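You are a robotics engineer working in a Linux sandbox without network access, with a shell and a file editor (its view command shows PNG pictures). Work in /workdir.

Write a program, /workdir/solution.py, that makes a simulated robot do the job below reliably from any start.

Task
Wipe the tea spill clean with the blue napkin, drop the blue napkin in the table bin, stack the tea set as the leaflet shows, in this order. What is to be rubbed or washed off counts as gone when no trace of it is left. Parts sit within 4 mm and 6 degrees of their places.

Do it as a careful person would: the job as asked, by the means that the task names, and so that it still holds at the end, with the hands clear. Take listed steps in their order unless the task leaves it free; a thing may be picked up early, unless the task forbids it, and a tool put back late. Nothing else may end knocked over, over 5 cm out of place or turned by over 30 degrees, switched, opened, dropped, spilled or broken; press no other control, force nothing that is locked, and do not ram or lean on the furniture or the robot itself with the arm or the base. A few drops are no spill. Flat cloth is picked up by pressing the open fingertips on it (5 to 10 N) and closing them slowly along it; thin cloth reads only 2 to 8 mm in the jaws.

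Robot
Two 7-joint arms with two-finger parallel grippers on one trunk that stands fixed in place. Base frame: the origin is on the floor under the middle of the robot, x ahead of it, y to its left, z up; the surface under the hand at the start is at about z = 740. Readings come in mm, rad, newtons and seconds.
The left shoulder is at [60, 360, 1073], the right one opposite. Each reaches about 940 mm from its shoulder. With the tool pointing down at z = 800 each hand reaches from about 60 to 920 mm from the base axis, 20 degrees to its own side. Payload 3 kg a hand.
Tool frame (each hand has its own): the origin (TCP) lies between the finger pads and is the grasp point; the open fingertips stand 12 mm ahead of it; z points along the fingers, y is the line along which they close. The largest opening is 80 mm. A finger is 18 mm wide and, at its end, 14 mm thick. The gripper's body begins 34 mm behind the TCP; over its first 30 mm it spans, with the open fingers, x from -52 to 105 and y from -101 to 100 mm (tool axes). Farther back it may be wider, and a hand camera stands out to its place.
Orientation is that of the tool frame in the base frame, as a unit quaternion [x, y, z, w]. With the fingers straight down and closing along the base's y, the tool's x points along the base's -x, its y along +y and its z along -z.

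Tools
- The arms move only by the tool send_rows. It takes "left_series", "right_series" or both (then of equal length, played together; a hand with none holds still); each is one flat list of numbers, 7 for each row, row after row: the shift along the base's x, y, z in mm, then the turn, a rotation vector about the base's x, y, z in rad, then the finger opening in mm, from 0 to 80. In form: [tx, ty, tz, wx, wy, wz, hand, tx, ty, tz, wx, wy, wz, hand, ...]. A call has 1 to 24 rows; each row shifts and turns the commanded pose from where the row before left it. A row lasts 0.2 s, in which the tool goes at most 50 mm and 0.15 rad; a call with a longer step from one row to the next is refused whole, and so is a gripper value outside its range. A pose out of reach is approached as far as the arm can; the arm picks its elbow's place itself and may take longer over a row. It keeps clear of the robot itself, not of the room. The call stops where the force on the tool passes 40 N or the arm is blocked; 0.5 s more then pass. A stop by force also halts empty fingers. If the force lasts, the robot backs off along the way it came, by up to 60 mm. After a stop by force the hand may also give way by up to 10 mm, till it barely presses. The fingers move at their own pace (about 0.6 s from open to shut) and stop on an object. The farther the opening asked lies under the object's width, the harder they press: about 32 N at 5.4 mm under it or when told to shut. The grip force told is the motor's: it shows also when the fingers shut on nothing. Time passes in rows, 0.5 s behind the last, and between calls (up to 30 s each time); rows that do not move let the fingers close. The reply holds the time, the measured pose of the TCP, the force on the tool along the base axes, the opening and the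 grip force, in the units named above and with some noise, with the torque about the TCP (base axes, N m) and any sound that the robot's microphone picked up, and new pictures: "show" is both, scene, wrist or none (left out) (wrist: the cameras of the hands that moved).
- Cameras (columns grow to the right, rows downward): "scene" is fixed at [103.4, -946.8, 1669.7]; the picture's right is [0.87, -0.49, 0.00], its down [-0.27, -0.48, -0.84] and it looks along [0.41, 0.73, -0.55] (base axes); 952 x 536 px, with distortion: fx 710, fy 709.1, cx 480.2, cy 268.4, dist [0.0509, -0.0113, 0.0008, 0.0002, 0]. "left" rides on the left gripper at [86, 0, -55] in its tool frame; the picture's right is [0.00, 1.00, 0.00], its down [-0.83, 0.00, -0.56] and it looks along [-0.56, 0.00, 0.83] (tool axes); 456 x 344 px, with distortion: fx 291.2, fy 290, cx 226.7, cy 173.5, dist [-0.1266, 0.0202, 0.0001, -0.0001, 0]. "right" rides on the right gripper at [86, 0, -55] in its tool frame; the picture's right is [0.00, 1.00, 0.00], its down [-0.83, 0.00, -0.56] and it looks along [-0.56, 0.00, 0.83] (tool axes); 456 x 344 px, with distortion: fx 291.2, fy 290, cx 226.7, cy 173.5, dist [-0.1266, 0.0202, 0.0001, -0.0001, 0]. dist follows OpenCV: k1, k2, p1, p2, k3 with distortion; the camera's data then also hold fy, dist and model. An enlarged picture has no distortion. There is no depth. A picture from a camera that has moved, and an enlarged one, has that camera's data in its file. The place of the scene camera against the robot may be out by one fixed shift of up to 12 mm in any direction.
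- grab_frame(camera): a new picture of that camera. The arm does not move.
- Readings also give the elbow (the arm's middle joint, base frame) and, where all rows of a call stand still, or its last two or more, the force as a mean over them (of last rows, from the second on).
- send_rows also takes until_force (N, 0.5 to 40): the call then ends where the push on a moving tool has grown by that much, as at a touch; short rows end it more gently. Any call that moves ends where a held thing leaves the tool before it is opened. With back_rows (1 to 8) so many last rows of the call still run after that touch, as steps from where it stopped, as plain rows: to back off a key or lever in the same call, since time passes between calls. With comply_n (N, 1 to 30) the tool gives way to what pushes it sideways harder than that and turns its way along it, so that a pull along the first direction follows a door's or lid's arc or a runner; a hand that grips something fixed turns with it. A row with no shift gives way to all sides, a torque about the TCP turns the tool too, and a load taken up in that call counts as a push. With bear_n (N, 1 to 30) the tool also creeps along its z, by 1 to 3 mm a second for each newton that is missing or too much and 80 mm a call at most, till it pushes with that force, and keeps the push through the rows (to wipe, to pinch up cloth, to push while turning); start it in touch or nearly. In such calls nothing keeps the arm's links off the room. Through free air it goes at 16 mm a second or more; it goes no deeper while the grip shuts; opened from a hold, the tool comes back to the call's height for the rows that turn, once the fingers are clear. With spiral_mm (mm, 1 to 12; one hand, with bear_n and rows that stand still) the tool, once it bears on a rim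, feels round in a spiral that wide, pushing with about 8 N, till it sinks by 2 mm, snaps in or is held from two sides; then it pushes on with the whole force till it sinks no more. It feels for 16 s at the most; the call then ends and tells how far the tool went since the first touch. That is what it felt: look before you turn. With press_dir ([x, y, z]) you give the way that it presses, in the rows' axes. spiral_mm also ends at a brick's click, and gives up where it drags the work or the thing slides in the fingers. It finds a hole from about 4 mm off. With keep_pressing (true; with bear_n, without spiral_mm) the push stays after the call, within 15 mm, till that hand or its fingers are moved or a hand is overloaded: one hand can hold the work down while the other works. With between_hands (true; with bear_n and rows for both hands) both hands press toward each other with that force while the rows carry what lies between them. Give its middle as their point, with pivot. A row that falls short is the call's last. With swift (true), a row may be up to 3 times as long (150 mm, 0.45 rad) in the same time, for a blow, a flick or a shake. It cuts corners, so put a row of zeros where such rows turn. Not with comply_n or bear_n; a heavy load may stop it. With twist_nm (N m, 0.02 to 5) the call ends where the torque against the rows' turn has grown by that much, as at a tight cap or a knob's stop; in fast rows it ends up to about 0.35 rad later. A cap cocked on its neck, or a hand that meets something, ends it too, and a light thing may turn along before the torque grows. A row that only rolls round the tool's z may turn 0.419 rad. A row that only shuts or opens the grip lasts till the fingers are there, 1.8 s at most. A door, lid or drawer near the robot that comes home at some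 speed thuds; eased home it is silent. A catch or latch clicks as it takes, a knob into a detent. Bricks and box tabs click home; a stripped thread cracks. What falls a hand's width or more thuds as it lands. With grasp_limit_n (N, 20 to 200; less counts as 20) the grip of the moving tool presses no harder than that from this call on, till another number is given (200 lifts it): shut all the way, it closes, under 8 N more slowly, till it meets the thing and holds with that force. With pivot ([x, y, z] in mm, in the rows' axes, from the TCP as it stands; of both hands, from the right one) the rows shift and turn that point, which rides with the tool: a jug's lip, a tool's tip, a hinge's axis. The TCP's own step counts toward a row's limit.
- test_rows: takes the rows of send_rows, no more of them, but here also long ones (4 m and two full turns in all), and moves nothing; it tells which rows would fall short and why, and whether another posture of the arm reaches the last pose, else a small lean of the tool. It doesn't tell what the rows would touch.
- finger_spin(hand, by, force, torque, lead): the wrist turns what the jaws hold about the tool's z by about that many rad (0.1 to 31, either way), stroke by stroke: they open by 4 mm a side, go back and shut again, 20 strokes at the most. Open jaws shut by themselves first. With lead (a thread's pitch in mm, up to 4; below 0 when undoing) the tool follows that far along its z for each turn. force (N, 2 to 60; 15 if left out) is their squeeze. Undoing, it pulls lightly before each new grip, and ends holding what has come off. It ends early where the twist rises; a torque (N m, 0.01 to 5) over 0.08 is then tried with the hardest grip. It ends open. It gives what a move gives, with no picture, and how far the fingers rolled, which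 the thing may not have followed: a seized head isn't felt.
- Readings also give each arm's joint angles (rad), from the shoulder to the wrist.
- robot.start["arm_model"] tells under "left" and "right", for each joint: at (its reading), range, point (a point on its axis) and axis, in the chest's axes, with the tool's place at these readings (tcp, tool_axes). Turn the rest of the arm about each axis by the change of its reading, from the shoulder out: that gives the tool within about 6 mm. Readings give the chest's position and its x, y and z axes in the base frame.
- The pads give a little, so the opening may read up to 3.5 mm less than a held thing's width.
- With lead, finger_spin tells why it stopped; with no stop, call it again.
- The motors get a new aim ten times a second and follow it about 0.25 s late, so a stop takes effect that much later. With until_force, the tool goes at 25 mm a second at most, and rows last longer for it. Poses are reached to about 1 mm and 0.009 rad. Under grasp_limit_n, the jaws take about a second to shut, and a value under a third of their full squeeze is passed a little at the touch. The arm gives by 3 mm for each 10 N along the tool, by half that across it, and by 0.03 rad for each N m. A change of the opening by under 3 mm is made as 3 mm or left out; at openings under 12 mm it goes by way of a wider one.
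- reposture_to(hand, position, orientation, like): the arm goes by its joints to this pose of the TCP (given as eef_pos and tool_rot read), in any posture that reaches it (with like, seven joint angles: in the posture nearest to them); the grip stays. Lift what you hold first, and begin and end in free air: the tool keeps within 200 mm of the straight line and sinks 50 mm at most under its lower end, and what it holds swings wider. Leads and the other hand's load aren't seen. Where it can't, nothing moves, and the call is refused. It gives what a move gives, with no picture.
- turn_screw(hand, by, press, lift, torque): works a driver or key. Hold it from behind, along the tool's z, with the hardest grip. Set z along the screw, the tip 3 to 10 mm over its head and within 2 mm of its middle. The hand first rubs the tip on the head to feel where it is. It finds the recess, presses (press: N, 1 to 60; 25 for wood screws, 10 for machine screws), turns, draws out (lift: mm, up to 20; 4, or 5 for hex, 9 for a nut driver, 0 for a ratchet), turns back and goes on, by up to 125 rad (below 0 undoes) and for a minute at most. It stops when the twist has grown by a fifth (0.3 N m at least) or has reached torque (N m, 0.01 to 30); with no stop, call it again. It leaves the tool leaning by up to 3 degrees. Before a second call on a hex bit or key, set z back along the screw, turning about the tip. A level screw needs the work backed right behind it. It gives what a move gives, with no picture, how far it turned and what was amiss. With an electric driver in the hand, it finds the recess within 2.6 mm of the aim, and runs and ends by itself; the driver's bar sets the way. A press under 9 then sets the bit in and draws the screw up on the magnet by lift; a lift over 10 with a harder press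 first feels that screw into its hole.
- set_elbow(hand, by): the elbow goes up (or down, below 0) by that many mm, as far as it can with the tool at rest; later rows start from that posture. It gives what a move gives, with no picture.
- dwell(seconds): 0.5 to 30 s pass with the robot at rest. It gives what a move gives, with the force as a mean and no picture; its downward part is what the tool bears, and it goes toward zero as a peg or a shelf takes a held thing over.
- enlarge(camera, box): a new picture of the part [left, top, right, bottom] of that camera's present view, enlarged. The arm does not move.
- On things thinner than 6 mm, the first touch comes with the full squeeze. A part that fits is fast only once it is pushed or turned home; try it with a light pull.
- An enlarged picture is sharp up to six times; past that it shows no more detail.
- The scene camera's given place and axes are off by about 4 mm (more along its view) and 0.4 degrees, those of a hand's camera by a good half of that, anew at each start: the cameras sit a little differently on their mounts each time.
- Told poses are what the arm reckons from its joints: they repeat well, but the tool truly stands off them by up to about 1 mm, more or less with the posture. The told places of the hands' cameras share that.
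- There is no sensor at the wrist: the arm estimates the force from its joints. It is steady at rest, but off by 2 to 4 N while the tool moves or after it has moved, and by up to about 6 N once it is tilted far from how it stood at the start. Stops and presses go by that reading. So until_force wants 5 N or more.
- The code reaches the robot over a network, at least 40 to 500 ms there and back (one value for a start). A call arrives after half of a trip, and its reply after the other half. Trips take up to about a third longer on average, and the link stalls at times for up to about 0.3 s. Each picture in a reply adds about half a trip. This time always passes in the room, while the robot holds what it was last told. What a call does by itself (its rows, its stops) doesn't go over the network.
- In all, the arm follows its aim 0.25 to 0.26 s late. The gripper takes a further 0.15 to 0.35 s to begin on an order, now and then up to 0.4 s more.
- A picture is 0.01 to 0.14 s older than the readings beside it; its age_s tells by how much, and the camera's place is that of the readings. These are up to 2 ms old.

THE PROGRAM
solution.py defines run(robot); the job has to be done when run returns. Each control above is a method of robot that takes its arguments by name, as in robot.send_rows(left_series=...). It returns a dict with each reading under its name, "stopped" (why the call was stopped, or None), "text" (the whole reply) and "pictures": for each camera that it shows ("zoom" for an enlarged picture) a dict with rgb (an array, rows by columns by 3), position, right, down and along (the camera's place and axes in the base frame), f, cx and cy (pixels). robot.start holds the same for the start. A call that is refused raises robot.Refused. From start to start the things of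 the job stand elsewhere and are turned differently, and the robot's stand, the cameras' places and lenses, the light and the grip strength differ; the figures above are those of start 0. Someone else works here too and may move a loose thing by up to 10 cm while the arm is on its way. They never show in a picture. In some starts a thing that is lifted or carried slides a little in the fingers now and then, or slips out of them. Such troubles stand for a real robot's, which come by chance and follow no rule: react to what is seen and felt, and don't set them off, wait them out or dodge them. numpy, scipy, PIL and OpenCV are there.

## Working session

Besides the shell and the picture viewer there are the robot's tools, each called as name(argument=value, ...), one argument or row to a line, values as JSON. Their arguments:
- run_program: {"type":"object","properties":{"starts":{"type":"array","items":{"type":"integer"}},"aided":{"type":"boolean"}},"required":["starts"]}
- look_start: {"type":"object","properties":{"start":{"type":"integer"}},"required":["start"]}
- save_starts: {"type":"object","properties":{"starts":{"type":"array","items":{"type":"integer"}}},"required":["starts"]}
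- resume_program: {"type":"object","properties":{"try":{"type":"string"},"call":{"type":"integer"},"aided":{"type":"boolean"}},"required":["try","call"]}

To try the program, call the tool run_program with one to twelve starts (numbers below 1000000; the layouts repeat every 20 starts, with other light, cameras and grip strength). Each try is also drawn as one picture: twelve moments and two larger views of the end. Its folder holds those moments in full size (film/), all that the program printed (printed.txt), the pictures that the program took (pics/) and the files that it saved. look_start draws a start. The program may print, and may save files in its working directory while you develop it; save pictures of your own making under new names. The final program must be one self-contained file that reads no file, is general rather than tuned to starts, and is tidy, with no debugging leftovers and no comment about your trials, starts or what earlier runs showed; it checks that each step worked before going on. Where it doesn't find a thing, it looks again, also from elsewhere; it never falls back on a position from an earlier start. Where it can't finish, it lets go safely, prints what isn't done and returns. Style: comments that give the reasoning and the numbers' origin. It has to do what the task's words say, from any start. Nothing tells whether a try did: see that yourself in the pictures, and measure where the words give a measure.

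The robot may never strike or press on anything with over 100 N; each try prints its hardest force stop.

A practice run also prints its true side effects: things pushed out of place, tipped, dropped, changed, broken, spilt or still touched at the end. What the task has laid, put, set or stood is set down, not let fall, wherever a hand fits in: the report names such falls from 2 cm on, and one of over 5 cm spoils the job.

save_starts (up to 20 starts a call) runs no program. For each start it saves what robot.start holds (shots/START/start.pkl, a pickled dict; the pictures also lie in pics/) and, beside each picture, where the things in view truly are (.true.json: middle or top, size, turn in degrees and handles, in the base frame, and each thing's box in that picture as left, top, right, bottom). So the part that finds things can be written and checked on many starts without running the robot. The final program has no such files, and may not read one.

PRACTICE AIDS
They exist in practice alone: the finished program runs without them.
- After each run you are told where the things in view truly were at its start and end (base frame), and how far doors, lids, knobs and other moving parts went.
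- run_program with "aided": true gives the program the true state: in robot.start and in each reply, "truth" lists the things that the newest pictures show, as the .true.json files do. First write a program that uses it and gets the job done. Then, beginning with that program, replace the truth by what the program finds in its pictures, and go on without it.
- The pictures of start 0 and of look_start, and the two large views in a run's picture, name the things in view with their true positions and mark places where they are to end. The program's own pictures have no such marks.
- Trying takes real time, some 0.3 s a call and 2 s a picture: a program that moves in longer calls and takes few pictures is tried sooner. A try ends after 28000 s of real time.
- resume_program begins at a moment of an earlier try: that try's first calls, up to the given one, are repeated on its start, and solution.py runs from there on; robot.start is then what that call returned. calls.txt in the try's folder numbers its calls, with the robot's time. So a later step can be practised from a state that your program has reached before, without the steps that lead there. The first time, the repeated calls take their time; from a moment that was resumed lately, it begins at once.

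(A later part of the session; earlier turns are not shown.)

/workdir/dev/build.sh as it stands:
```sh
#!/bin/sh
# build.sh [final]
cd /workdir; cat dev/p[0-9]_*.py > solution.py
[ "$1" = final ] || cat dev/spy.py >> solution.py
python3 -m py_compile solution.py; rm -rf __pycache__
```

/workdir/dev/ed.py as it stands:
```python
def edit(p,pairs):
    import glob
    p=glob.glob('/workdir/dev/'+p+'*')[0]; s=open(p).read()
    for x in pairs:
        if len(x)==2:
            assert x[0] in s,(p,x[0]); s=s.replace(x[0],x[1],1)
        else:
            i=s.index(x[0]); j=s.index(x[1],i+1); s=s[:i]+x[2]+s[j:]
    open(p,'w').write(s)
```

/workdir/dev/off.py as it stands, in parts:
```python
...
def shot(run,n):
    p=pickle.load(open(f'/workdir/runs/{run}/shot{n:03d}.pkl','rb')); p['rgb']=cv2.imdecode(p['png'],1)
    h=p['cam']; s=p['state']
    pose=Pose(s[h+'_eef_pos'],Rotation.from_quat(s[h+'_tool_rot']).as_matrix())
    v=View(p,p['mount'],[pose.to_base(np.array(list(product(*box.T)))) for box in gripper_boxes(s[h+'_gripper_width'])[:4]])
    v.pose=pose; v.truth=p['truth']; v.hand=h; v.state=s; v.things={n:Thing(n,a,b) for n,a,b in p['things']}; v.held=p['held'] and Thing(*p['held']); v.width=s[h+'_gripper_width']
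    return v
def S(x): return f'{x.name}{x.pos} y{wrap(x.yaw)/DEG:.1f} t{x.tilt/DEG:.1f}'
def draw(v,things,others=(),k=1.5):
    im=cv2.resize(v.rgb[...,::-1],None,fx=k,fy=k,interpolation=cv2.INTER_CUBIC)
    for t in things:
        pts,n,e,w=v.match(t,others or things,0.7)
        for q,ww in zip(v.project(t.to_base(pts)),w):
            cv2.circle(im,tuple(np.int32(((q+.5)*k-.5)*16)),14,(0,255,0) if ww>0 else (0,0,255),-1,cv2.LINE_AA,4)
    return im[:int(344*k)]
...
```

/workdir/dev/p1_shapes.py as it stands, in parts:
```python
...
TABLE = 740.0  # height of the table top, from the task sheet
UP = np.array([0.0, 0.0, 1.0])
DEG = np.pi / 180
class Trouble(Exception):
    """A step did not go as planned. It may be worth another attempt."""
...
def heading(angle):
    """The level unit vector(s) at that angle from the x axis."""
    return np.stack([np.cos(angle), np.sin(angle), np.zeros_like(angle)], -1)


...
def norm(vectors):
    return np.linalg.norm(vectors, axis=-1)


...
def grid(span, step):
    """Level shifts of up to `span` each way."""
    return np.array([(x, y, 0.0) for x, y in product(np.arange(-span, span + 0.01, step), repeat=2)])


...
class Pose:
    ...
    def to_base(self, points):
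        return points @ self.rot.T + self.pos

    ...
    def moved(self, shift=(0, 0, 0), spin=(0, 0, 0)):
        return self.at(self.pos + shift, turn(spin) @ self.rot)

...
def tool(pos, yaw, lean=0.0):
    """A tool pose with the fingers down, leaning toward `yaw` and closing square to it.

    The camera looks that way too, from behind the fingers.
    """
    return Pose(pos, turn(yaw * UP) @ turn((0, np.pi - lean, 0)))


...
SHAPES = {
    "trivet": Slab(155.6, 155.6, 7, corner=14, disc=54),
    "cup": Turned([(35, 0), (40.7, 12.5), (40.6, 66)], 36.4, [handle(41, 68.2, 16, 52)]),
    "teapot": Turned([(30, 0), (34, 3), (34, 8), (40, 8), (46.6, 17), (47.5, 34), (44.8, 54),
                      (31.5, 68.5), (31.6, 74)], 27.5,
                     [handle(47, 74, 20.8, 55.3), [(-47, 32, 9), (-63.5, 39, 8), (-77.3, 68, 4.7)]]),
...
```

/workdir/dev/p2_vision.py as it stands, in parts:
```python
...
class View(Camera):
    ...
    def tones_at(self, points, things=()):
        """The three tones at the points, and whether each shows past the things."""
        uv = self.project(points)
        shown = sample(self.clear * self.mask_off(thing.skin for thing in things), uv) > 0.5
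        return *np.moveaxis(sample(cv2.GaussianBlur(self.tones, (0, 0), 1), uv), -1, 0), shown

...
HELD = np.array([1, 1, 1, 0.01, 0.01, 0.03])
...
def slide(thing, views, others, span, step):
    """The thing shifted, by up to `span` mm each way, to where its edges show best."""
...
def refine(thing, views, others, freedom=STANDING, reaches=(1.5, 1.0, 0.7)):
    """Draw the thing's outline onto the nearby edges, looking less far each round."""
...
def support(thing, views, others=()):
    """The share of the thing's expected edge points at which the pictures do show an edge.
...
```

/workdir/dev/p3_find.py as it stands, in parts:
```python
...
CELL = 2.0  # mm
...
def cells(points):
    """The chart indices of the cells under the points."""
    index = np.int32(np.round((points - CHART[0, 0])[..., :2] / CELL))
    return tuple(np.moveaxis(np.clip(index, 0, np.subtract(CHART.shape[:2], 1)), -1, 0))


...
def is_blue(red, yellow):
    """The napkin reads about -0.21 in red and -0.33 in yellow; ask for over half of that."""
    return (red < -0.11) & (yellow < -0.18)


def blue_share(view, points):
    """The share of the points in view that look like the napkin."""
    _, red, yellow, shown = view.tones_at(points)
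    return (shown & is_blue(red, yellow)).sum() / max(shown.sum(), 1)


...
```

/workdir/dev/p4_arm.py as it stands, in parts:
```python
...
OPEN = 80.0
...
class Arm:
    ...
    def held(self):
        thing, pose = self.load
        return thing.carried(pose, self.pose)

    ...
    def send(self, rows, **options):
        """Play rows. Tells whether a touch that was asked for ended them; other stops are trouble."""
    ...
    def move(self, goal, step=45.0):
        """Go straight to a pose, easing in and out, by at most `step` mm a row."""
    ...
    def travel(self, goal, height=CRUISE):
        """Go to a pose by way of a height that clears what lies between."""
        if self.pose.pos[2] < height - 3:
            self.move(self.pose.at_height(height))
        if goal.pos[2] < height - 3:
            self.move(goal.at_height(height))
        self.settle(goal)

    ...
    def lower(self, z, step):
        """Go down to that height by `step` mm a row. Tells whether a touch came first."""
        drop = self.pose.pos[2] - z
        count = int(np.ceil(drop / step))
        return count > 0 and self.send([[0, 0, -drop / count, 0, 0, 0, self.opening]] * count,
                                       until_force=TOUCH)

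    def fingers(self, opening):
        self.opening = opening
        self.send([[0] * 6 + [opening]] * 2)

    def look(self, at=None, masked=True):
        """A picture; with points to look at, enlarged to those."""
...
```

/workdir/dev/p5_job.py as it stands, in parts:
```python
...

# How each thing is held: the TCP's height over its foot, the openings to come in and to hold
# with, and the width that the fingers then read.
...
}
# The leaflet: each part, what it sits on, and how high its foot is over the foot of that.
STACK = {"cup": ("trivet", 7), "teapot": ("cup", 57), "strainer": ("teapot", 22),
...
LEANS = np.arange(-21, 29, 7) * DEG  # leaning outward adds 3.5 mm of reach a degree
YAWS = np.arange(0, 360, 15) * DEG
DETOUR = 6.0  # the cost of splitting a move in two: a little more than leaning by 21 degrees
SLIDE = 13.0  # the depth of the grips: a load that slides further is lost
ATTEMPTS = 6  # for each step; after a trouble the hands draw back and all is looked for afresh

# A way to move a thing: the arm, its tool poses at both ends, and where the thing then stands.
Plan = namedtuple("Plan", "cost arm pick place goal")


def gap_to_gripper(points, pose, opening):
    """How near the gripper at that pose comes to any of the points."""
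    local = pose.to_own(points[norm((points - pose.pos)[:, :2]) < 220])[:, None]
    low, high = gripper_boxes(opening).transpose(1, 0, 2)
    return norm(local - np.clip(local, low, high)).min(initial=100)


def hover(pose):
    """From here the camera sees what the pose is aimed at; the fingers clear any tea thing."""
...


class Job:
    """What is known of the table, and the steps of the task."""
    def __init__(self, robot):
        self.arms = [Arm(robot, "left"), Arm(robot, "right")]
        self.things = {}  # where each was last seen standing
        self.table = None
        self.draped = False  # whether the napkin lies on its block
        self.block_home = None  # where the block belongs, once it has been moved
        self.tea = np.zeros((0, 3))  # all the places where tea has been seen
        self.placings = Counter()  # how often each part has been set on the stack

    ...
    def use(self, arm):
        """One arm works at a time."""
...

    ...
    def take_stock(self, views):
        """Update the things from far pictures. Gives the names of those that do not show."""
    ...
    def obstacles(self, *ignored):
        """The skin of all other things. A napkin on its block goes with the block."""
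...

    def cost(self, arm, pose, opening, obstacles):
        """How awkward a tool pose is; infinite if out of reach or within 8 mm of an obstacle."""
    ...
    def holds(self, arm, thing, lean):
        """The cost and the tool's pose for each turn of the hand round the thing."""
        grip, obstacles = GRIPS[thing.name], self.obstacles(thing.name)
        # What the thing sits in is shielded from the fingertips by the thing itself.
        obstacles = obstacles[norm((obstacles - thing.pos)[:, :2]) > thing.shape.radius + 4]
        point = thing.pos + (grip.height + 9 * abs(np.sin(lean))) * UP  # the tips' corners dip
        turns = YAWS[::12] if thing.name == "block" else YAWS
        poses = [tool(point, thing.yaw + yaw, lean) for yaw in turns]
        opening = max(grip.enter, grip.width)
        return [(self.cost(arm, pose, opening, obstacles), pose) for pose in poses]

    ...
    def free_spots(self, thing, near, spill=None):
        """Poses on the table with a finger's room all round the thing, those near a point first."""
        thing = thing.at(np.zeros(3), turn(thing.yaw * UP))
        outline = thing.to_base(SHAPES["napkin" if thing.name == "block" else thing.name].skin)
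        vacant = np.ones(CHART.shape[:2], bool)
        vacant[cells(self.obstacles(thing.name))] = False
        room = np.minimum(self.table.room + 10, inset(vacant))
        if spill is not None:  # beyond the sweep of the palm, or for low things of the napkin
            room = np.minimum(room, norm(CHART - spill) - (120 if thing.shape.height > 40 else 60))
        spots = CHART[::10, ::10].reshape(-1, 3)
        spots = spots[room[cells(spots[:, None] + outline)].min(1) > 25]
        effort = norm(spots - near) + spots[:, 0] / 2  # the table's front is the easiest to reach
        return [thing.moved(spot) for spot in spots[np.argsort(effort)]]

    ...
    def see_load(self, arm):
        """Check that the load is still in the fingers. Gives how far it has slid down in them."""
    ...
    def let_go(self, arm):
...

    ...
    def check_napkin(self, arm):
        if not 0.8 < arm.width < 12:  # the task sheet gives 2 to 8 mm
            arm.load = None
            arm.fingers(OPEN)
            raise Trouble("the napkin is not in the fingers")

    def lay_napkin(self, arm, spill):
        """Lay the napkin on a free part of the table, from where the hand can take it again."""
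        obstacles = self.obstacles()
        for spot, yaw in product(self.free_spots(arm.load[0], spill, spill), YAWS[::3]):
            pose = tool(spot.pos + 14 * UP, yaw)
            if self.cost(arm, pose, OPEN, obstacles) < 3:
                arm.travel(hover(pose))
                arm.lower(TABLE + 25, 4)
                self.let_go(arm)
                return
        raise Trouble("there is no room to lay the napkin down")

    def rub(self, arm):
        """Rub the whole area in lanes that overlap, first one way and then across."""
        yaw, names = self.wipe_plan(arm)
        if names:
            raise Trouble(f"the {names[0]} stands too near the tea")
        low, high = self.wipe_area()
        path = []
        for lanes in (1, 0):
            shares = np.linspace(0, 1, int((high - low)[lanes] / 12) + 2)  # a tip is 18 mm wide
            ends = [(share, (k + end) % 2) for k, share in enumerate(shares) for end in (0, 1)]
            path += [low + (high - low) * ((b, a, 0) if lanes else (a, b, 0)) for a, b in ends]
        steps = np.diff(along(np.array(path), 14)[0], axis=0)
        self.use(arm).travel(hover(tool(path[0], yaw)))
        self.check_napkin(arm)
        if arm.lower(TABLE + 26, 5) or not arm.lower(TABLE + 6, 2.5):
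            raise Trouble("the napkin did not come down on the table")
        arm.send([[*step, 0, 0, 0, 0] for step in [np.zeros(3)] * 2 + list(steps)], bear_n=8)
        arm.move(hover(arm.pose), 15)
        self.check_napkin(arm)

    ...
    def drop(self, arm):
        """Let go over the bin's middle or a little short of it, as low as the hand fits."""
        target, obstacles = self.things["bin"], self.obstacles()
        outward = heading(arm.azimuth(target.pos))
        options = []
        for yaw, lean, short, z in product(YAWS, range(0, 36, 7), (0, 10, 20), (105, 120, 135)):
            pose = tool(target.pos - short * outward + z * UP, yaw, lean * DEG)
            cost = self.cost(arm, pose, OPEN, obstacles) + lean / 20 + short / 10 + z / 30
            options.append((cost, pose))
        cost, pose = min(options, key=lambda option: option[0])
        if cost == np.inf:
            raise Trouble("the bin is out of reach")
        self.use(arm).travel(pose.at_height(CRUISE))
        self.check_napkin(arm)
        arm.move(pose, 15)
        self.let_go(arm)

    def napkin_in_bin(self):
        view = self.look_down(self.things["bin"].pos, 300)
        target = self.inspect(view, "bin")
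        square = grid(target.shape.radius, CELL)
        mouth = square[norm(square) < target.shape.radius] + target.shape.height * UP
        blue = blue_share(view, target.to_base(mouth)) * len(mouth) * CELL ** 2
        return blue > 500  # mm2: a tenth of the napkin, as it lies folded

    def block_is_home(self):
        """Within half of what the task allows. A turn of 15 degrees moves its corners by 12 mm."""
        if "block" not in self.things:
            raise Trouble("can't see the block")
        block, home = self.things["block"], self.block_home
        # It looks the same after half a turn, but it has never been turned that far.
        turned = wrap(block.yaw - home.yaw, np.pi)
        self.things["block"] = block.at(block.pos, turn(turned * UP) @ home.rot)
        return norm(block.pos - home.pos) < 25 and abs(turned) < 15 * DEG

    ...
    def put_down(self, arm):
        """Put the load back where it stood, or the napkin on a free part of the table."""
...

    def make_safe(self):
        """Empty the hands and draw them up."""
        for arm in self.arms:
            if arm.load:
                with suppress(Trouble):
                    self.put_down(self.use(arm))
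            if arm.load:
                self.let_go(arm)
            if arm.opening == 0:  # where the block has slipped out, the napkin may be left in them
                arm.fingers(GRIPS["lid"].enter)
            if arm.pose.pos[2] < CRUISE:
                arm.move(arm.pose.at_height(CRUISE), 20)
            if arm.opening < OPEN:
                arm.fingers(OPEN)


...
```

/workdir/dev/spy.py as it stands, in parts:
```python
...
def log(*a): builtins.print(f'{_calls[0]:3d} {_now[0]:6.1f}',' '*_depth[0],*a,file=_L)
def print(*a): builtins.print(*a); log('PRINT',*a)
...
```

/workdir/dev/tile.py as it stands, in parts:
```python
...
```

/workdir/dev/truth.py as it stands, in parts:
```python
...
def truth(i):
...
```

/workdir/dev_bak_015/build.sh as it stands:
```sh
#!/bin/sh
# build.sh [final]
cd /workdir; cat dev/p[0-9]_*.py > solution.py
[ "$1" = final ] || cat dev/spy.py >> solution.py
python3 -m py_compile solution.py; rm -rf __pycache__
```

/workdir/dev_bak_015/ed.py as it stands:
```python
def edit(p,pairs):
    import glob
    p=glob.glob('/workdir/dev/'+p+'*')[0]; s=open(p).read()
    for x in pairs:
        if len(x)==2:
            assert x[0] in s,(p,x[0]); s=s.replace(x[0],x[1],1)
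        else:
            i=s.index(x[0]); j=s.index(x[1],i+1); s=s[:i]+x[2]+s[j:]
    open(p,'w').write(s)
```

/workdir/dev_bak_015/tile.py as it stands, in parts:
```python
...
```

resume_program(
  try="016_start14",
  call=147,
  aided=true,
)

```text
start 14: the program ran to its end; ended at 417 s after 65 calls; force stops 0; side effects: none; picture: runs/018_start14/film.png
truly, at the start (base frame, mm): blue napkin middle [656.0, 274.0, 759.0], its own corners [[610.0, 334.0, 750.0], [594.0, 230.0, 752.0], [702.0, 213.0, 751.0], [719.0, 317.0, 751.0]], 100% lying open; tea spill middle [630.0, 225.0, 740.0], turned 0.0 degrees; square trivet middle [773.0, 135.0, 743.0], turned -87.0 degrees; tea cup middle [630.0, 130.0, 773.0], turned 89.0 degrees; teapot middle [704.0, -57.0, 777.0], turned 98.0 degrees; tea strainer middle [802.0, -202.0, 771.0], turned -10.0 degrees; teapot lid middle [598.0, -6.0, 756.0], turned -1.0 degrees
truly, at the end (base frame, mm): blue napkin middle [821.0, 336.0, 754.0], its own corners [[801.0, 302.0, 760.0], [860.0, 327.0, 756.0], [849.0, 361.0, 751.0], [787.0, 358.0, 769.0]], 30% lying open; table bin top [839.0, 354.0, 744.0], turned -25.0 degrees; square trivet middle [773.0, 135.0, 743.0], turned -87.0 degrees; tea cup middle [581.0, -124.0, 773.0], turned 89.0 degrees; teapot middle [704.0, -57.0, 777.0], turned 98.0 degrees; tea strainer middle [802.0, -202.0, 771.0], turned -10.0 degrees; teapot lid middle [598.0, -6.0, 756.0], turned -1.0 degrees; table bin middle [839.0, 354.0, 790.0], turned -25.0 degrees; napkin rest middle [619.0, 362.0, 751.0], turned -99.0 degrees
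open 79.9 [819.0, 318.0, 897.0] [ -7. -38.  10.] [np.float64(0.78), np.float64(0.0)] [1.1, 2.3, -1.2] [840.  350.7 905.5]
shut 2.0 [845.0, 346.0, 897.0] [-6.  0.  9.] [np.float64(0.67), np.float64(0.82)] [1.1, 2.3, -1.1] [840.  350.6 905.2]
hover 2.0 [607.0, 187.0, 837.0] [-6. -0.  9.] [np.float64(0.66), np.float64(0.78)] [3.1, 2.4, -0.5] [600.6 189.4 845.5]
down 2.0 [609.0, 188.0, 753.0] [-8. -0.  4.] [np.float64(0.54), np.float64(0.76)] [2.3, 3.3, 1.4] [601.2 189.6 757.2]
pulled 79.9 [610.0, 184.0, 753.0] [-8. 35.  5.] [np.float64(0.0), np.float64(0.83)] [1.4, 3.2, 11.5] [602.2 151.  766.1]
up 80.0 [608.0, 181.0, 753.0] [-8. 53. 75.] [np.float64(0.0), np.float64(0.23)] [3.5, 4.0, -1.4] [600.3 149.  838.9]
taken 2.5 [605.0, 182.0, 836.0] [ 1. -2.  6.] [np.float64(0.67), np.float64(0.5)] [1.5, 2.5, -0.4] [607.  181.8 841.8]
dropped 80.0 [821.0, 336.0, 754.0] [ 21. -23. 149.] [np.float64(0.0), np.float64(0.0)] [3.7, 2.0, -1.6] [839.4 350.7 904.7]
True
```

```bash
cd /workdir && grep -v "   \. w" runs/016_start13/log.txt | sed -n '/set_aside block/,/PRINT/p' | cut -c1-200| head -12; cat > tmp/t2.py <<'E'
exec(open('/workdir/dev/off.py').read())
import re
L=open('/workdir/runs/016_start13/log.txt').read()
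ids=[list(map(int,re.findall(r'#(\d+)',l))) for l in L.split('\n') if 'take_stock' in l]
print(ids)
vs=[shot('016_start13',n) for n in ids[1]]
j=Job(FakeRobot); j.take_stock(vs); b=j.things['block']
for arm in j.arms: print([[round(c,1) for c,p in j.holds(arm,b,l)] for l in LEANS])
sp=j.free_spots(b,b.pos,b.pos); print(len(sp),[s.pos[:2] for s in sp[:8]])
room=np.uint8(np.clip(j.table.room*4,0,255)); room=cv2.cvtColor(room,cv2.COLOR_GRAY2BGR); room[cells(j.obstacles())]=(0,0,255)
for s in sp: room[cells(s.pos)]=(0,255,0)
ims=[draw(v,[],k=0.77) for v in vs]
top=np.hstack(ims); room=cv2.resize(room[::-1,::-1],(top.shape[1],top.shape[1]//2))
cv2.imwrite('/workdir/tmp/a.png',np.vstack([top,room]))
E
python3 tmp/t2.py
```

```text
 61   87.6    set_aside block [616.6 103.  740. ] left
 61   87.6     free_spots block[616.6 103.  740. ] y34.2 t0.0 [616.6 103.  740. ] [616.6 103.  740. ]
 61   87.6      = [47]  cpu 0.0
 61   87.6     shift block [47] (left)
 61   87.6      choose ()
 61   87.6      choose ()
 61   87.6      choose ()
 61   87.6      choose ()
 61   87.6      choose ()
 61   87.6      choose ()
 61   87.6      choose ()
 61   87.6      choose ()
[[2, 3, 6, 7], [10, 11, 12, 13], [14, 15, 16, 17], [20, 21, 22, 23], [24, 25, 26, 27], [30, 31, 32, 33], [34, 35, 36, 37], [40, 41, 42, 43]]
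[[np.float64(0.8), np.float64(0.2)], [np.float64(0.8), np.float64(0.2)], [np.float64(0.8), np.float64(0.2)], [np.float64(0.8), np.float64(0.2)], [np.float64(0.8), np.float64(0.2)], [np.float64(0.8), np.float64(0.7)], [np.float64(0.8), np.float64(1.4)], [np.float64(0.8), np.float64(1.7)]]
[[inf, np.float64(1.9)], [np.float64(1.1), np.float64(1.9)], [np.float64(0.0), np.float64(1.9)], [np.float64(0.0), np.float64(1.9)], [np.float64(0.0), np.float64(1.9)], [np.float64(0.0), np.float64(3.4)], [np.float64(0.0), inf], [np.float64(0.0), inf]]
47 [array([ 640., -420.]), array([ 620., -440.]), array([ 660., -420.]), array([ 640., -440.]), array([ 620., -460.]), array([ 660., -440.]), array([ 640., -460.]), array([ 680., -440.])]
```

View /workdir/tmp/a.png

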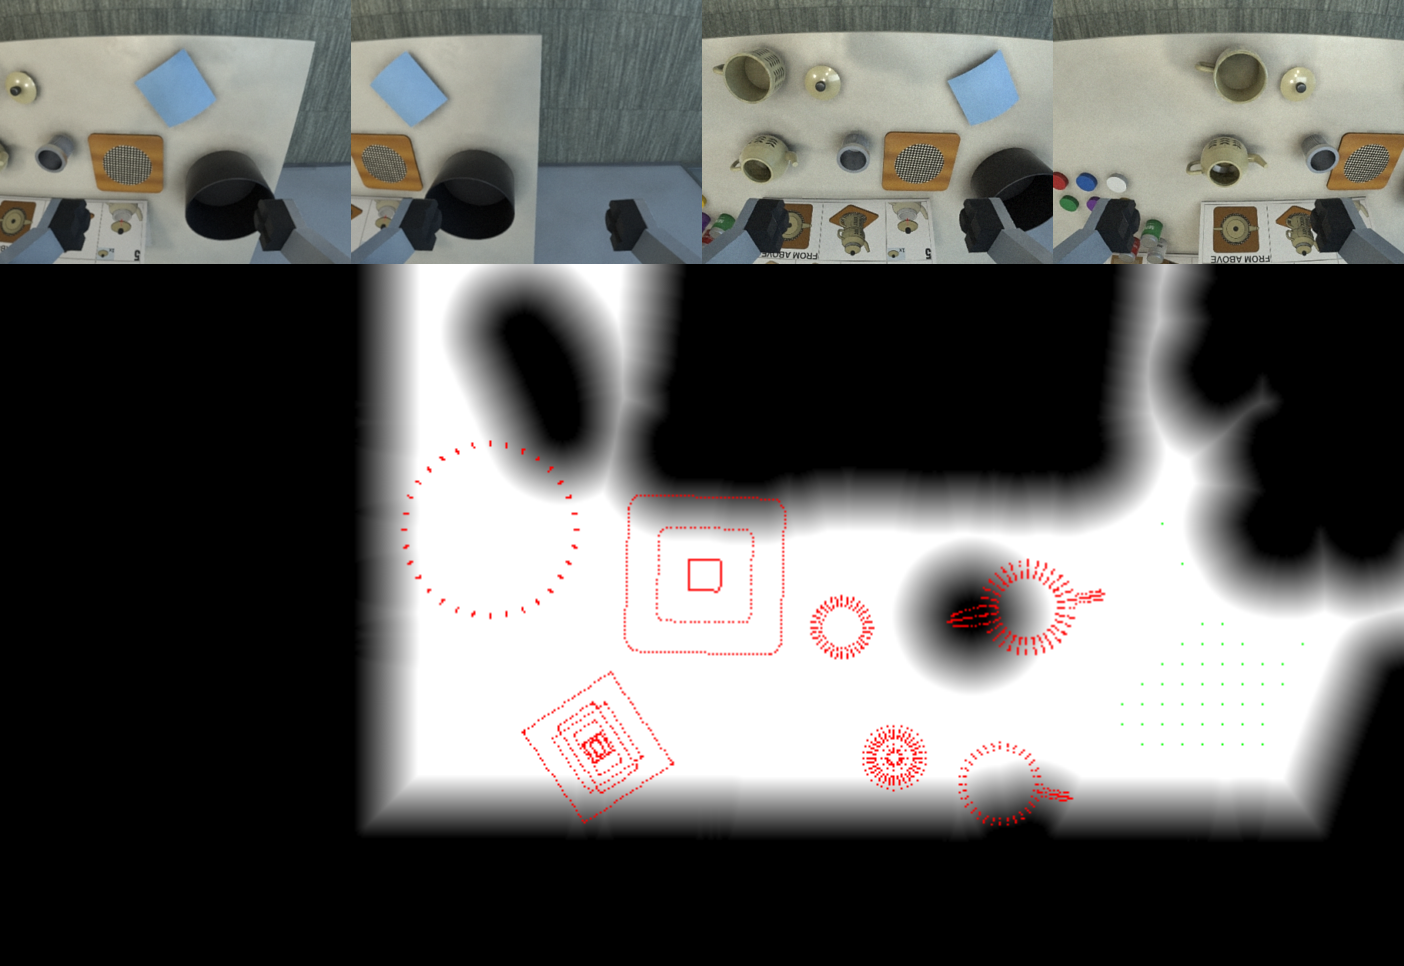

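```bash
cd /workdir && cat > tmp/e1.py <<'E'
exec(open('dev/ed.py').read())
edit('p5',[
('''        outline = thing.to_base(SHAPES["napkin" if thing.name == "block" else thing.name].skin)
''','''        outline = thing.skin
        if thing.name in ("block", "napkin"):  # the napkin's hem may take up that room
            outline = thing.to_base(0.7 * SHAPES["napkin"].skin)
'''),
('''    def lay_napkin(self''','''    def rub(self''',
'''    def lay_napkin(self, arm, spill, side=1):
        """Lay the napkin on a free part of the table, from where the hand can take it again.

        The finger on the given side is drawn out of the cloth while the other one pins it down.
        """
        obstacles = self.obstacles("napkin")
        for spot, yaw in product(self.free_spots(arm.load[0], spill, spill), YAWS[::3]):
            pose = tool(spot.pos + 17 * UP, yaw).moved(spin=side * 15 * DEG * heading(yaw))
            pull = side * OPEN / 2 * pose.rot[:, 1]  # keeps the pinning finger where it is
            if self.cost(arm, pose, 0, obstacles) + self.cost(arm, pose.moved(pull), OPEN, obstacles) < 4:
                arm.travel(hover(pose))
                self.touch_table(arm)
                arm.opening = OPEN
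                rows = [[*pull / 8, 0, 0, 0, OPEN * k / 8] for k in range(1, 9)]
                arm.send([[0] * 7] * 2 + rows + [[0] * 6 + [OPEN]] * 2, bear_n=12)
                return self.release_napkin(arm)
        raise Trouble("there is no room to lay the napkin down")

    def release_napkin(self, arm):
        """Open the fingers. If the cloth stays caught on a pad, hold it again and note on which."""
        napkin = arm.load[0]
        self.let_go(arm)
        view, pose = arm.look(), arm.pose
        arm.fingers(0)
        if arm.width > CLOTH:
            tips = {side: pose.to_base(grid(24, CELL) + (0, 45 * side, 12)) for side in (-1, 1)}
            self.caught_side = max(tips, key=lambda side: blue_share(view, tips[side]))
            arm.load = napkin, arm.pose
            raise Trouble("the napkin is caught on a finger")
        arm.fingers(OPEN)

    def touch_table(self, arm):
        if arm.lower(TABLE + 26, 5) or not arm.lower(TABLE + 6, 2.5):
            raise Trouble("the napkin did not come down on the table")

'''),
('def lay_napkin(self, arm, spill, side=1):','def lay_napkin(self, arm, spill):'),
('''        The finger on the given side is drawn out of the cloth while the other one pins it down.
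        """
        obstacles = self.obstacles("napkin")
''','''        The finger that it may be caught on is drawn out of it while the other one pins it down.
        """
        obstacles, side = self.obstacles("napkin"), self.caught_side
'''),
('''                return self.release_napkin(arm)
''','''                self.release_napkin(arm)
                return
'''),
('''        if arm.lower(TABLE + 26, 5) or not arm.lower(TABLE + 6, 2.5):
            raise Trouble("the napkin did not come down on the table")
        arm.send([[*step''','''        self.touch_table(arm)
        arm.send([[*step'''),
('if not 0.8 < arm.width < 12:  # the task sheet gives 2 to 8 mm','if not CLOTH < arm.width < 12:'),
('ATTEMPTS = 6','CLOTH = 0.8  # shut fingers read more than this with cloth in them; the task sheet gives 2 to 8 mm\nATTEMPTS = 6'),
('''        self.block_home = None''','''        self.caught_side = 1  # the finger on which the napkin last stayed hanging, along the tool's y
        self.block_home = None'''),
('''        arm.move(pose, 15)
        self.let_go(arm)
''','''        arm.move(pose, 15)
        self.release_napkin(arm)
'''),
('''        square = grid(target.shape.radius, CELL)
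''','''    def block_is_home''',
'''        square = grid(120, CELL).reshape(121, 121, 3)
        _, red, yellow, shown = view.tones_at(target.pos + square + target.shape.height * UP)
        blue, beyond = shown & is_blue(red, yellow), norm(square) - target.shape.radius
        inside = blue & (beyond < -5)
        hangs_out = ndimage.binary_propagation(inside, mask=blue) & (beyond > 5)
        # 500 mm2 are a tenth of it, as it lies folded.
        return inside.sum() * CELL ** 2 > 500 and not hangs_out.any()

'''),
('''            if arm.load:
                with suppress(Trouble):
                    self.put_down(self.use(arm))
''','''            for _ in range(2):
                if arm.load:
                    with suppress(Trouble):
                        self.put_down(self.use(arm))
'''),
])
E
python3 tmp/e1.py && dev/build.sh && python3 tmp/t2.py | tail -1; cat > tmp/t4.py <<'E'
exec(open('/workdir/dev/off.py').read())
import re
ims=[]
for d in sorted(glob.glob('runs/01[3-6]_*')):
    L=open(d+'/log.txt').read()
    for m in re.finditer(r'napkin_in_bin.*?measure #(\d+) bin',L,re.S):
        v=shot(d[5:],int(m[1])); j=Job(FakeRobot); j.things=v.things; j.look_down=lambda *a:v
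        r=j.napkin_in_bin(); t=j.things['bin']; sq=grid(82,2); sq=sq[norm(sq)<82]
        print(d[5:],r,round(blue_share(v,t.pos+sq+100*UP)*len(sq)*4),end=' | ')
E
python3 tmp/t4.py
```

```text
117 [array([600., 240.]), array([600., -40.]), array([620., 240.]), array([620., -40.]), array([600., 260.]), array([640., 240.]), array([600., -60.]), array([620., 260.])]
015_start10 True 4128 | 015_start11 True 2132 | 015_start12 True 4172 | 015_start14 True 4300 | 015_start15 True 2960 | 015_start17 True 3536 | 015_start18 True 2464 | 015_start8 True 3195 | 015_start9 True 2292 | 016_start0 True 2984 | 016_start1 True 3008 | 016_start11 True 2004 | 016_start14 False 80 | 016_start14 False 156 | 016_start16 True 2860 | 016_start19 True 2380 | 016_start2 True 1928 | 016_start3 True 2580 | 016_start4 True 2800 | 016_start5 True 2660 | 016_start8 True 2737 | 
```

```bash
cd /workdir && f(){ grep -v "^  *\(bin\|trivet\|teapot\|strainer\|lid\|cup\|block\|napkin\)\[" runs/016_start$1/log.txt | grep -B$3 -A$4 "$2" | sed 's/ cpu.*//; s/  */ /g; s/ t0.0//; s/\.0\b//g' | cut -c1-170; echo; }; f 11 "does not show" 6 22; f 4 "fingers read" 8 8;  f 4 "PRINT.*left the tool" 5 6; f 8 "PRINT.*left the tool" 8 6;  f 19 "PRINT.*left the tool" 6 6
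```

```text
115 184.3 = False [572.3 91.4 803.8] F[1.1, 2.7, 2.7]
116 185.7 = w 41.9 intool [ 0.1 -0. 64.7]
116 185.7 lift left cup[787. 99.2 746. ] y-98.4
117 187 . w 41.8 0 z 837.3 F [0.9, 1.7, -2.2]
117 187 see_load left
119 193.2 . w 43.9 0.1 z 836.9 F [0.6, 1.1, -1.7]
119 193.2 PRINT Trying to stack the tea set: the cup does not show in the fingers
119 193.2 make_safe
119 193.2 put_down left
119 193.2 set_down left cup[572.7 91.8 739.2] y-30.8
120 194.3 . w 43.9 0 z 834.3 F [-0.6, 0.8, -0.8]
121 195.1 . w 43.9 0.1 z 834.8 F [1.3, 1, -1.4]
121 195.1 lower 811.90 3
122 197.2 . w 43.9 0.1 z 811.5 F [1.1, 0.6, -0.2]
122 197.2 = False [572.8 90.9 811.5] F[1.1, 0.6, -0.2]
122 197.2 lower 802.90 1.50
123 199.2 . w 43.9 0.1 z 808.5 F [0.3, 0.4, 1.1]
123 199.2 = True [573. 91. 808.5] F[0.3, 0.4, 1.1]
123 199.2 let_go left
124 200.3 truth moved tea cup [585, 83, 775] -> [581, 97, 773] 1 0
127 205.7 survey
141 222.2 take_stock (#21, #22, #23, #24)
141 222.2 = () draped False tea 0pts 
141 222.2 stack
141 222.2 next_part
141 222.2 = cup [55.98, 75.62, 85.33, 52.62]
141 222.2 stack_part cup
141 222.2 choose [58]
144 228 = cost 1 left [563.2 97. 805. ] y-15 l0 -> [787. 99.2 811. ] y-113 l0 

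247 430.3 next_part
247 430.3 = lid [0.45, 0.33, 0.31, 63]
247 430.3 take left lid [ 617.8 -114.1 772.6] y-45 l7
252 437.7 measure #41 lid
252 437.7 = True lid[ 618.3 -114. 739.9] y0 sup 0.82 true [ 617. -114.] z[740, 773] yaw -35 tilt 0
254 441.5 truth moved teapot lid [617, -114, 756] -> [635, -186, 756] -35 0
255 442.5 lower 772.52 4
256 444.8 = False [ 618.4 -114. 772.4] F[-2.6, -0.4, -2]
257 446.6 PRINT Trying to stack the tea set: the fingers read 0 mm, so they don't hold the lid
257 446.6 make_safe
257 446.6 put_down left
257 446.6 let_go left
261 454.5 survey
275 474.9 take_stock (#42, #43, #44, #45)
275 474.9 = () draped False tea 0pts 
275 474.9 stack
275 474.9 next_part

221 388.9 = False [ 604.5 -132.2 772.1] F[-1.6, 0, -1.1]
222 391.2 = w 16.8 intool [ 3.2 -0. 32.2]
222 391.2 lift left lid[783.7 14.4 879. ] y12.7
223 392.7 . w 0 13.5 z 859.7 F [-2.9, 0.8, 0]
223 392.7 ! send_rows stopped in row 5 (left hand): the held thing left the tool; the commanded pose is now the measured one
223 392.7 PRINT Trying to stack the tea set: stopped in row 5 (left hand): the held thing left the tool; the commanded pose is now the measured one
223 392.7 make_safe
226 398.5 survey
240 417.6 take_stock (#36, #37, #38, #39)
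240 417.6 = () draped False tea 0pts 
240 417.6 stack
240 417.6 next_part

155 257.5 lift right block[646. 125.6 740. ] y15.7
156 259.1 . w 45 36.5 z 843.5 F [0.2, 0.9, -0.5]
156 259.1 see_load right
156 259.1 = 0 #23 block[621.6 -40.5 826.4] y15.9 w 45 true [620. -40.] z[827, 850] yaw -74 tilt 0
156 259.1 set_down right block[646. 125.6 740. ] y15.7
157 261.4 . w 45 37.1 z 843.5 F [-0.3, 2.4, -2.9]
158 262.5 . w 33.8 0.1 z 842.7 F [-1.5, 1.8, -2]
158 262.5 ! send_rows stopped in row 1 (right hand): the held thing left the tool; the commanded pose is now the measured one
158 262.5 PRINT Trying to put the napkin's block back: stopped in row 1 (right hand): the held thing left the tool; the commanded pose is now the measured one
158 262.5 make_safe
161 267.9 survey
177 289.9 take_stock (#24, #25, #26, #27)
177 289.9 = () draped False tea 0pts 
177 289.9 put_block_back
177 289.9 block_is_home

166 288 . w 45 35.8 z 840.8 F [-0.6, 1.5, -1.8]
166 288 see_load left
166 288 = 0 #25 block[640.6 280.5 823.6] y9.8 w 45 true [640. 280.] z[825, 847] yaw -80 tilt 0
166 288 set_down left block[712.2 172.2 740. ] y10.5
167 290.1 . w 7.5 0 z 840.4 F [-0.5, 0.8, 0.5]
167 290.1 ! send_rows stopped in row 7 (left hand): the held thing left the tool; the commanded pose is now the measured one
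167 290.1 PRINT Trying to put the napkin's block back: stopped in row 7 (left hand): the held thing left the tool; the commanded pose is now the measured one
167 290.1 make_safe
170 295.9 survey
184 314.7 take_stock (#26, #27, #28, #29)
184 314.7 = () draped False tea 0pts 
184 314.7 put_block_back
184 314.7 block_is_home
```

```bash
cd /workdir && grep -n "#19\|#20" -A1 runs/016_start11/log.txt | cut -c1-200; cat > tmp/t2.py <<'E'
exec(open('/workdir/dev/off.py').read())
v=shot('016_start11',20); print(v.truth.get('tea cup'), S(v.held), v.pose.pos, v.pose.yaw/DEG)
v8=shot('016_start11',19)
cv2.imwrite('/workdir/tmp/a.png',np.hstack([draw(v8,[v8.things['cup']]),draw(v,[v.held])]))
print([round(support(refine(slide(v.held.moved(-s*UP),[v],(),2.5,.5),[v],(),HELD),[v]),2) for s in np.linspace(0,13,7)])
E
python3 tmp/t2.py
```

```text
117:111  178.6     measure #19 cup
118-111  178.6      = True cup[572.7  91.8 739.2] y-30.8 t0.0 sup 0.78 true [573.4  91.8] z[740.0, 806.0] yaw -31.0 tilt 0 cpu 0.1
{'name': 'tea cup', 'centre': [584.0, 85.0, 803.0], 'size': [116.0, 80.0, 66.0], 'yaw': -31.0, 'tilt': 6, 'foot_top_z': [764.0, 843.0]} cup[572.1  92.7 772.6] y-30.7 t0.0 [571.9  92.3 837.3] -30.962312918894806
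[np.float64(0.44), np.float64(0.43), np.float64(0.42), np.float64(0.39), np.float64(0.28), np.float64(0.27), np.float64(0.35)]
```

View /workdir/tmp/a.png

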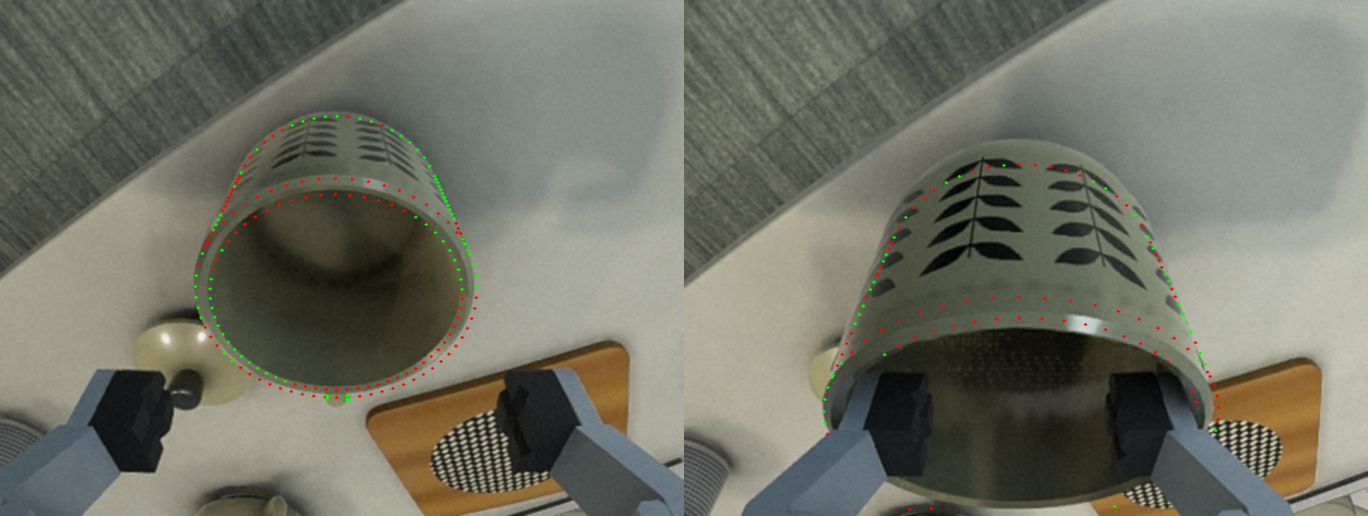

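```bash
cd /workdir && cat > dev/grips.py <<'E'
import re,glob,sys,pickle,numpy as np
rows=[]
for d in sorted(sum((glob.glob(f'/workdir/runs/{r}_*') for r in sys.argv[1:]),[])):
    L=open(d+'/log.txt').read()
    for m in re.finditer(r'take (\w+) (cup|teapot|strainer) \[.*?\] y(-?\d+) l(-?\d+)\n.*?\n.*?= True \w+\[.*?\] y(-?[\d.]+).*?yaw (-?[\d.]+)(?:.*\n){1,8}?.*?=  w ([\d.]+) intool(?:.*\n){1,6}?.*see_load.*\n(.*)',L):
        rel=int(m[3])-float(m[6]); s=re.search(r'= (-?[\d.]+) #\d+.*tilt (\d+)',m[8])
        rows.append((m[2],round((rel+7)%30-7),round((rel+180)%360-180),int(m[4]),float(m[7]),(s[1],s[2]) if s else 'FAIL',d[14:]))
for n in ('cup','teapot','strainer'):
    print(n)
    for r in sorted(rows):
        if r[0]==n: print('  ',*r[1:5],*(r[5] if r[5]!='FAIL' else ['FAIL']),r[6].replace('start',''),end=' |')
    print()
E
python3 dev/grips.py 015 016
```

```text
cup
   -1 -121 0 41.9 0.00 0 016_19 |   -1 -61 0 41.8 0.00 0 016_16 |   -1 119 7 41.4 0.00 0 016_3 |   -1 149 0 42.1 0.00 0 016_13 |   -1 179 0 42.1 5.06 5 015_16 |   0 -180 0 42.3 FAIL 015_12 |   0 -150 0 41.9 0.00 0 015_19 |   0 -60 0 41.6 0.00 0 015_18 |   0 0 0 41.9 FAIL 016_11 |   0 30 0 42.0 0.00 1 015_17 |   0 90 0 41.3 0.00 0 016_5 |   0 120 0 41.2 0.00 0 016_4 |   0 120 7 41.2 0.00 0 016_2 |   0 120 7 41.4 0.00 0 016_4 |   0 120 7 41.8 0.00 0 016_8 |   1 31 0 42.1 0.00 0 015_13 |   1 61 7 41.5 0.00 0 015_9 |   2 122 7 41.2 0.00 0 015_8 |   2 122 7 41.5 0.00 0 016_8 |   4 124 7 41.1 0.00 0 016_1 |   13 -137 0 41.7 0.00 0 016_0 |   14 -76 -7 41.7 0.00 0 016_0 |   14 -16 0 41.3 0.00 0 016_19 |   14 -16 0 41.6 0.00 0 015_11 |   14 -16 0 41.6 0.00 0 016_11 |   14 104 0 41.6 0.00 0 016_2 |   14 134 0 42.1 0.00 0 016_13 |   15 -165 0 41.6 0.00 0 015_15 |   15 -135 0 41.8 0.00 0 016_16 |   15 -105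 -7 41.2 0.00 0 015_18 |   15 -75 -7 41.6 0.00 0 016_5 |   15 -15 0 41.5 0.00 0 015_14 |   15 -15 0 41.5 0.00 0 016_14 |   15 15 0 41.4 0.00 0 015_12 |   15 15 0 41.4 0.00 0 015_12 |   15 15 0 41.7 0.00 0 015_17 |   15 45 0 41.9 0.00 0 015_13 |   15 45 7 41.4 0.00 0 016_0 |   15 105 0 40.6 0.00 0 015_10 |   15 105 0 42.0 0.00 0 015_8 |   15 105 0 42.0 0.00 0 016_8 |   15 105 0 42.2 0.00 1 016_1 |   15 135 0 41.9 0.00 0 016_13 |   15 135 7 41.8 0.00 0 015_15 |   16 -164 0 41.4 0.00 0 015_9 |   16 -134 7 41.7 0.00 1 016_3 |   16 16 0 41.7 0.00 0 015_17 |   16 106 0 41.4 0.00 0 015_14 |   16 166 0 41.6 0.00 0 016_13 |   17 17 0 41.4 0.00 0 015_11 |
teapot
   -1 119 7 25.5 0.00 0 015_8 |   -1 119 7 26.0 0.00 0 016_8 |   -1 119 14 25.8 0.00 1 016_0 |   -1 149 7 25.9 0.00 1 015_15 |   0 -150 0 26.3 0.00 0 016_16 |   0 -90 -7 25.6 0.00 0 015_9 |   0 60 -7 25.9 0.00 1 015_14 |   0 90 0 25.7 0.00 0 016_19 |   0 120 0 25.7 0.00 1 016_3 |   0 120 7 25.8 0.00 0 016_4 |   0 150 7 25.6 0.00 0 016_2 |   0 150 7 26.2 0.00 1 015_15 |   1 151 7 25.8 0.00 0 015_10 |   14 -76 -7 25.9 0.00 0 016_5 |   14 14 0 25.7 0.00 0 016_5 |   15 -135 -7 26.2 0.00 0 015_15 |   15 -105 -7 25.5 0.00 0 016_1 |   15 -105 -7 26.0 0.00 0 015_18 |   15 -45 0 25.7 0.00 1 016_11 |   15 -45 0 25.8 0.00 0 015_17 |   15 -45 0 26.1 0.00 1 015_11 |   15 15 0 25.7 0.00 1 015_14 |   15 15 0 25.8 0.00 0 015_17 |   15 15 0 25.9 0.00 0 015_14 |   15 15 7 25.5 0.00 0 016_3 |   15 45 0 25.8 0.00 1 015_10 |   15 105 0 25.7 0.00 1 015_11 |   15 105 0 25.9 0.00 1 016_11 |   15 105 21 25.5 0.00 1 015_12 |   15 135 7 26.0 0.00 0 016_8 |   15 135 7 26.0 0.00 0 016_8 |
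strainer
   -7 -67 7 15.8 0.00 0 015_9 |   -6 -36 7 15.9 0.00 0 016_4 |   0 90 7 16.0 0.00 0 015_15 |   3 33 7 15.4 0.00 1 015_12 |   4 34 7 15.2 0.00 1 015_18 |   5 95 7 16.0 0.00 0 016_8 |   7 -23 21 13.9 0.00 1 015_10 |   7 127 7 15.8 0.00 0 016_11 |   8 -172 0 15.3 0.00 0 016_19 |   8 8 7 15.0 0.00 0 016_1 |   8 38 14 15.4 0.00 0 016_0 |   8 98 0 16.2 0.00 1 016_16 |   10 70 0 16.1 0.00 0 015_14 |   11 41 7 15.3 0.00 0 016_2 |   13 13 0 14.8 0.00 0 016_3 |   15 45 21 15.1 0.00 0 016_5 |   17 167 7 16.0 0.00 0 015_17 |
```

```bash
cd /workdir && cat > tmp/e1.py <<'E'
exec(open('dev/ed.py').read())
edit('p5',[
('''YAWS = np.arange(0, 360, 15) * DEG
''',''),
('''# How each thing is held''','''# The leaflet: each''',
'''YAWS = np.arange(0, 360, 15) * DEG
# How each thing is held: the TCP's height over its foot, the openings to come in and to hold
# with, the width that the fingers then read, and the turns that the hand may have against it.
Grip = namedtuple("Grip", "height enter hold width turns")
GRIPS = {
    # The vessels are held by fingers spread in the mouth, which centres them and keeps them level;
    # outside they are too wide or too sloped. Only the straight fingertips go in. 3 mm past the
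    # wall press with about 10 N, far over their weight; much more and they jump when let go.
    # A handle square to the fingers' line would tip them about that line.
    "cup": Grip(65, 28, 43, 41.5, YAWS[abs(np.sin(YAWS)) > 0.6]),
    "teapot": Grip(73, 14, 27, 25.5, YAWS[abs(np.sin(YAWS)) > 0.1]),
    "strainer": Grip(61, 6, 17.5, 15.5, YAWS),
    "lid": Grip(31.5, 44, 0, 16.5, YAWS),  # by its knob
    "block": Grip(17, OPEN, 0, 46, (0, np.pi)),  # across its width, also through the napkin
}
'''),
('''        turns = YAWS[::12] if thing.name == "block" else YAWS
''',''),
('for yaw in turns]','for yaw in grip.turns]'),
])
E
python3 tmp/e1.py && dev/build.sh
```

```text
(no output)
```

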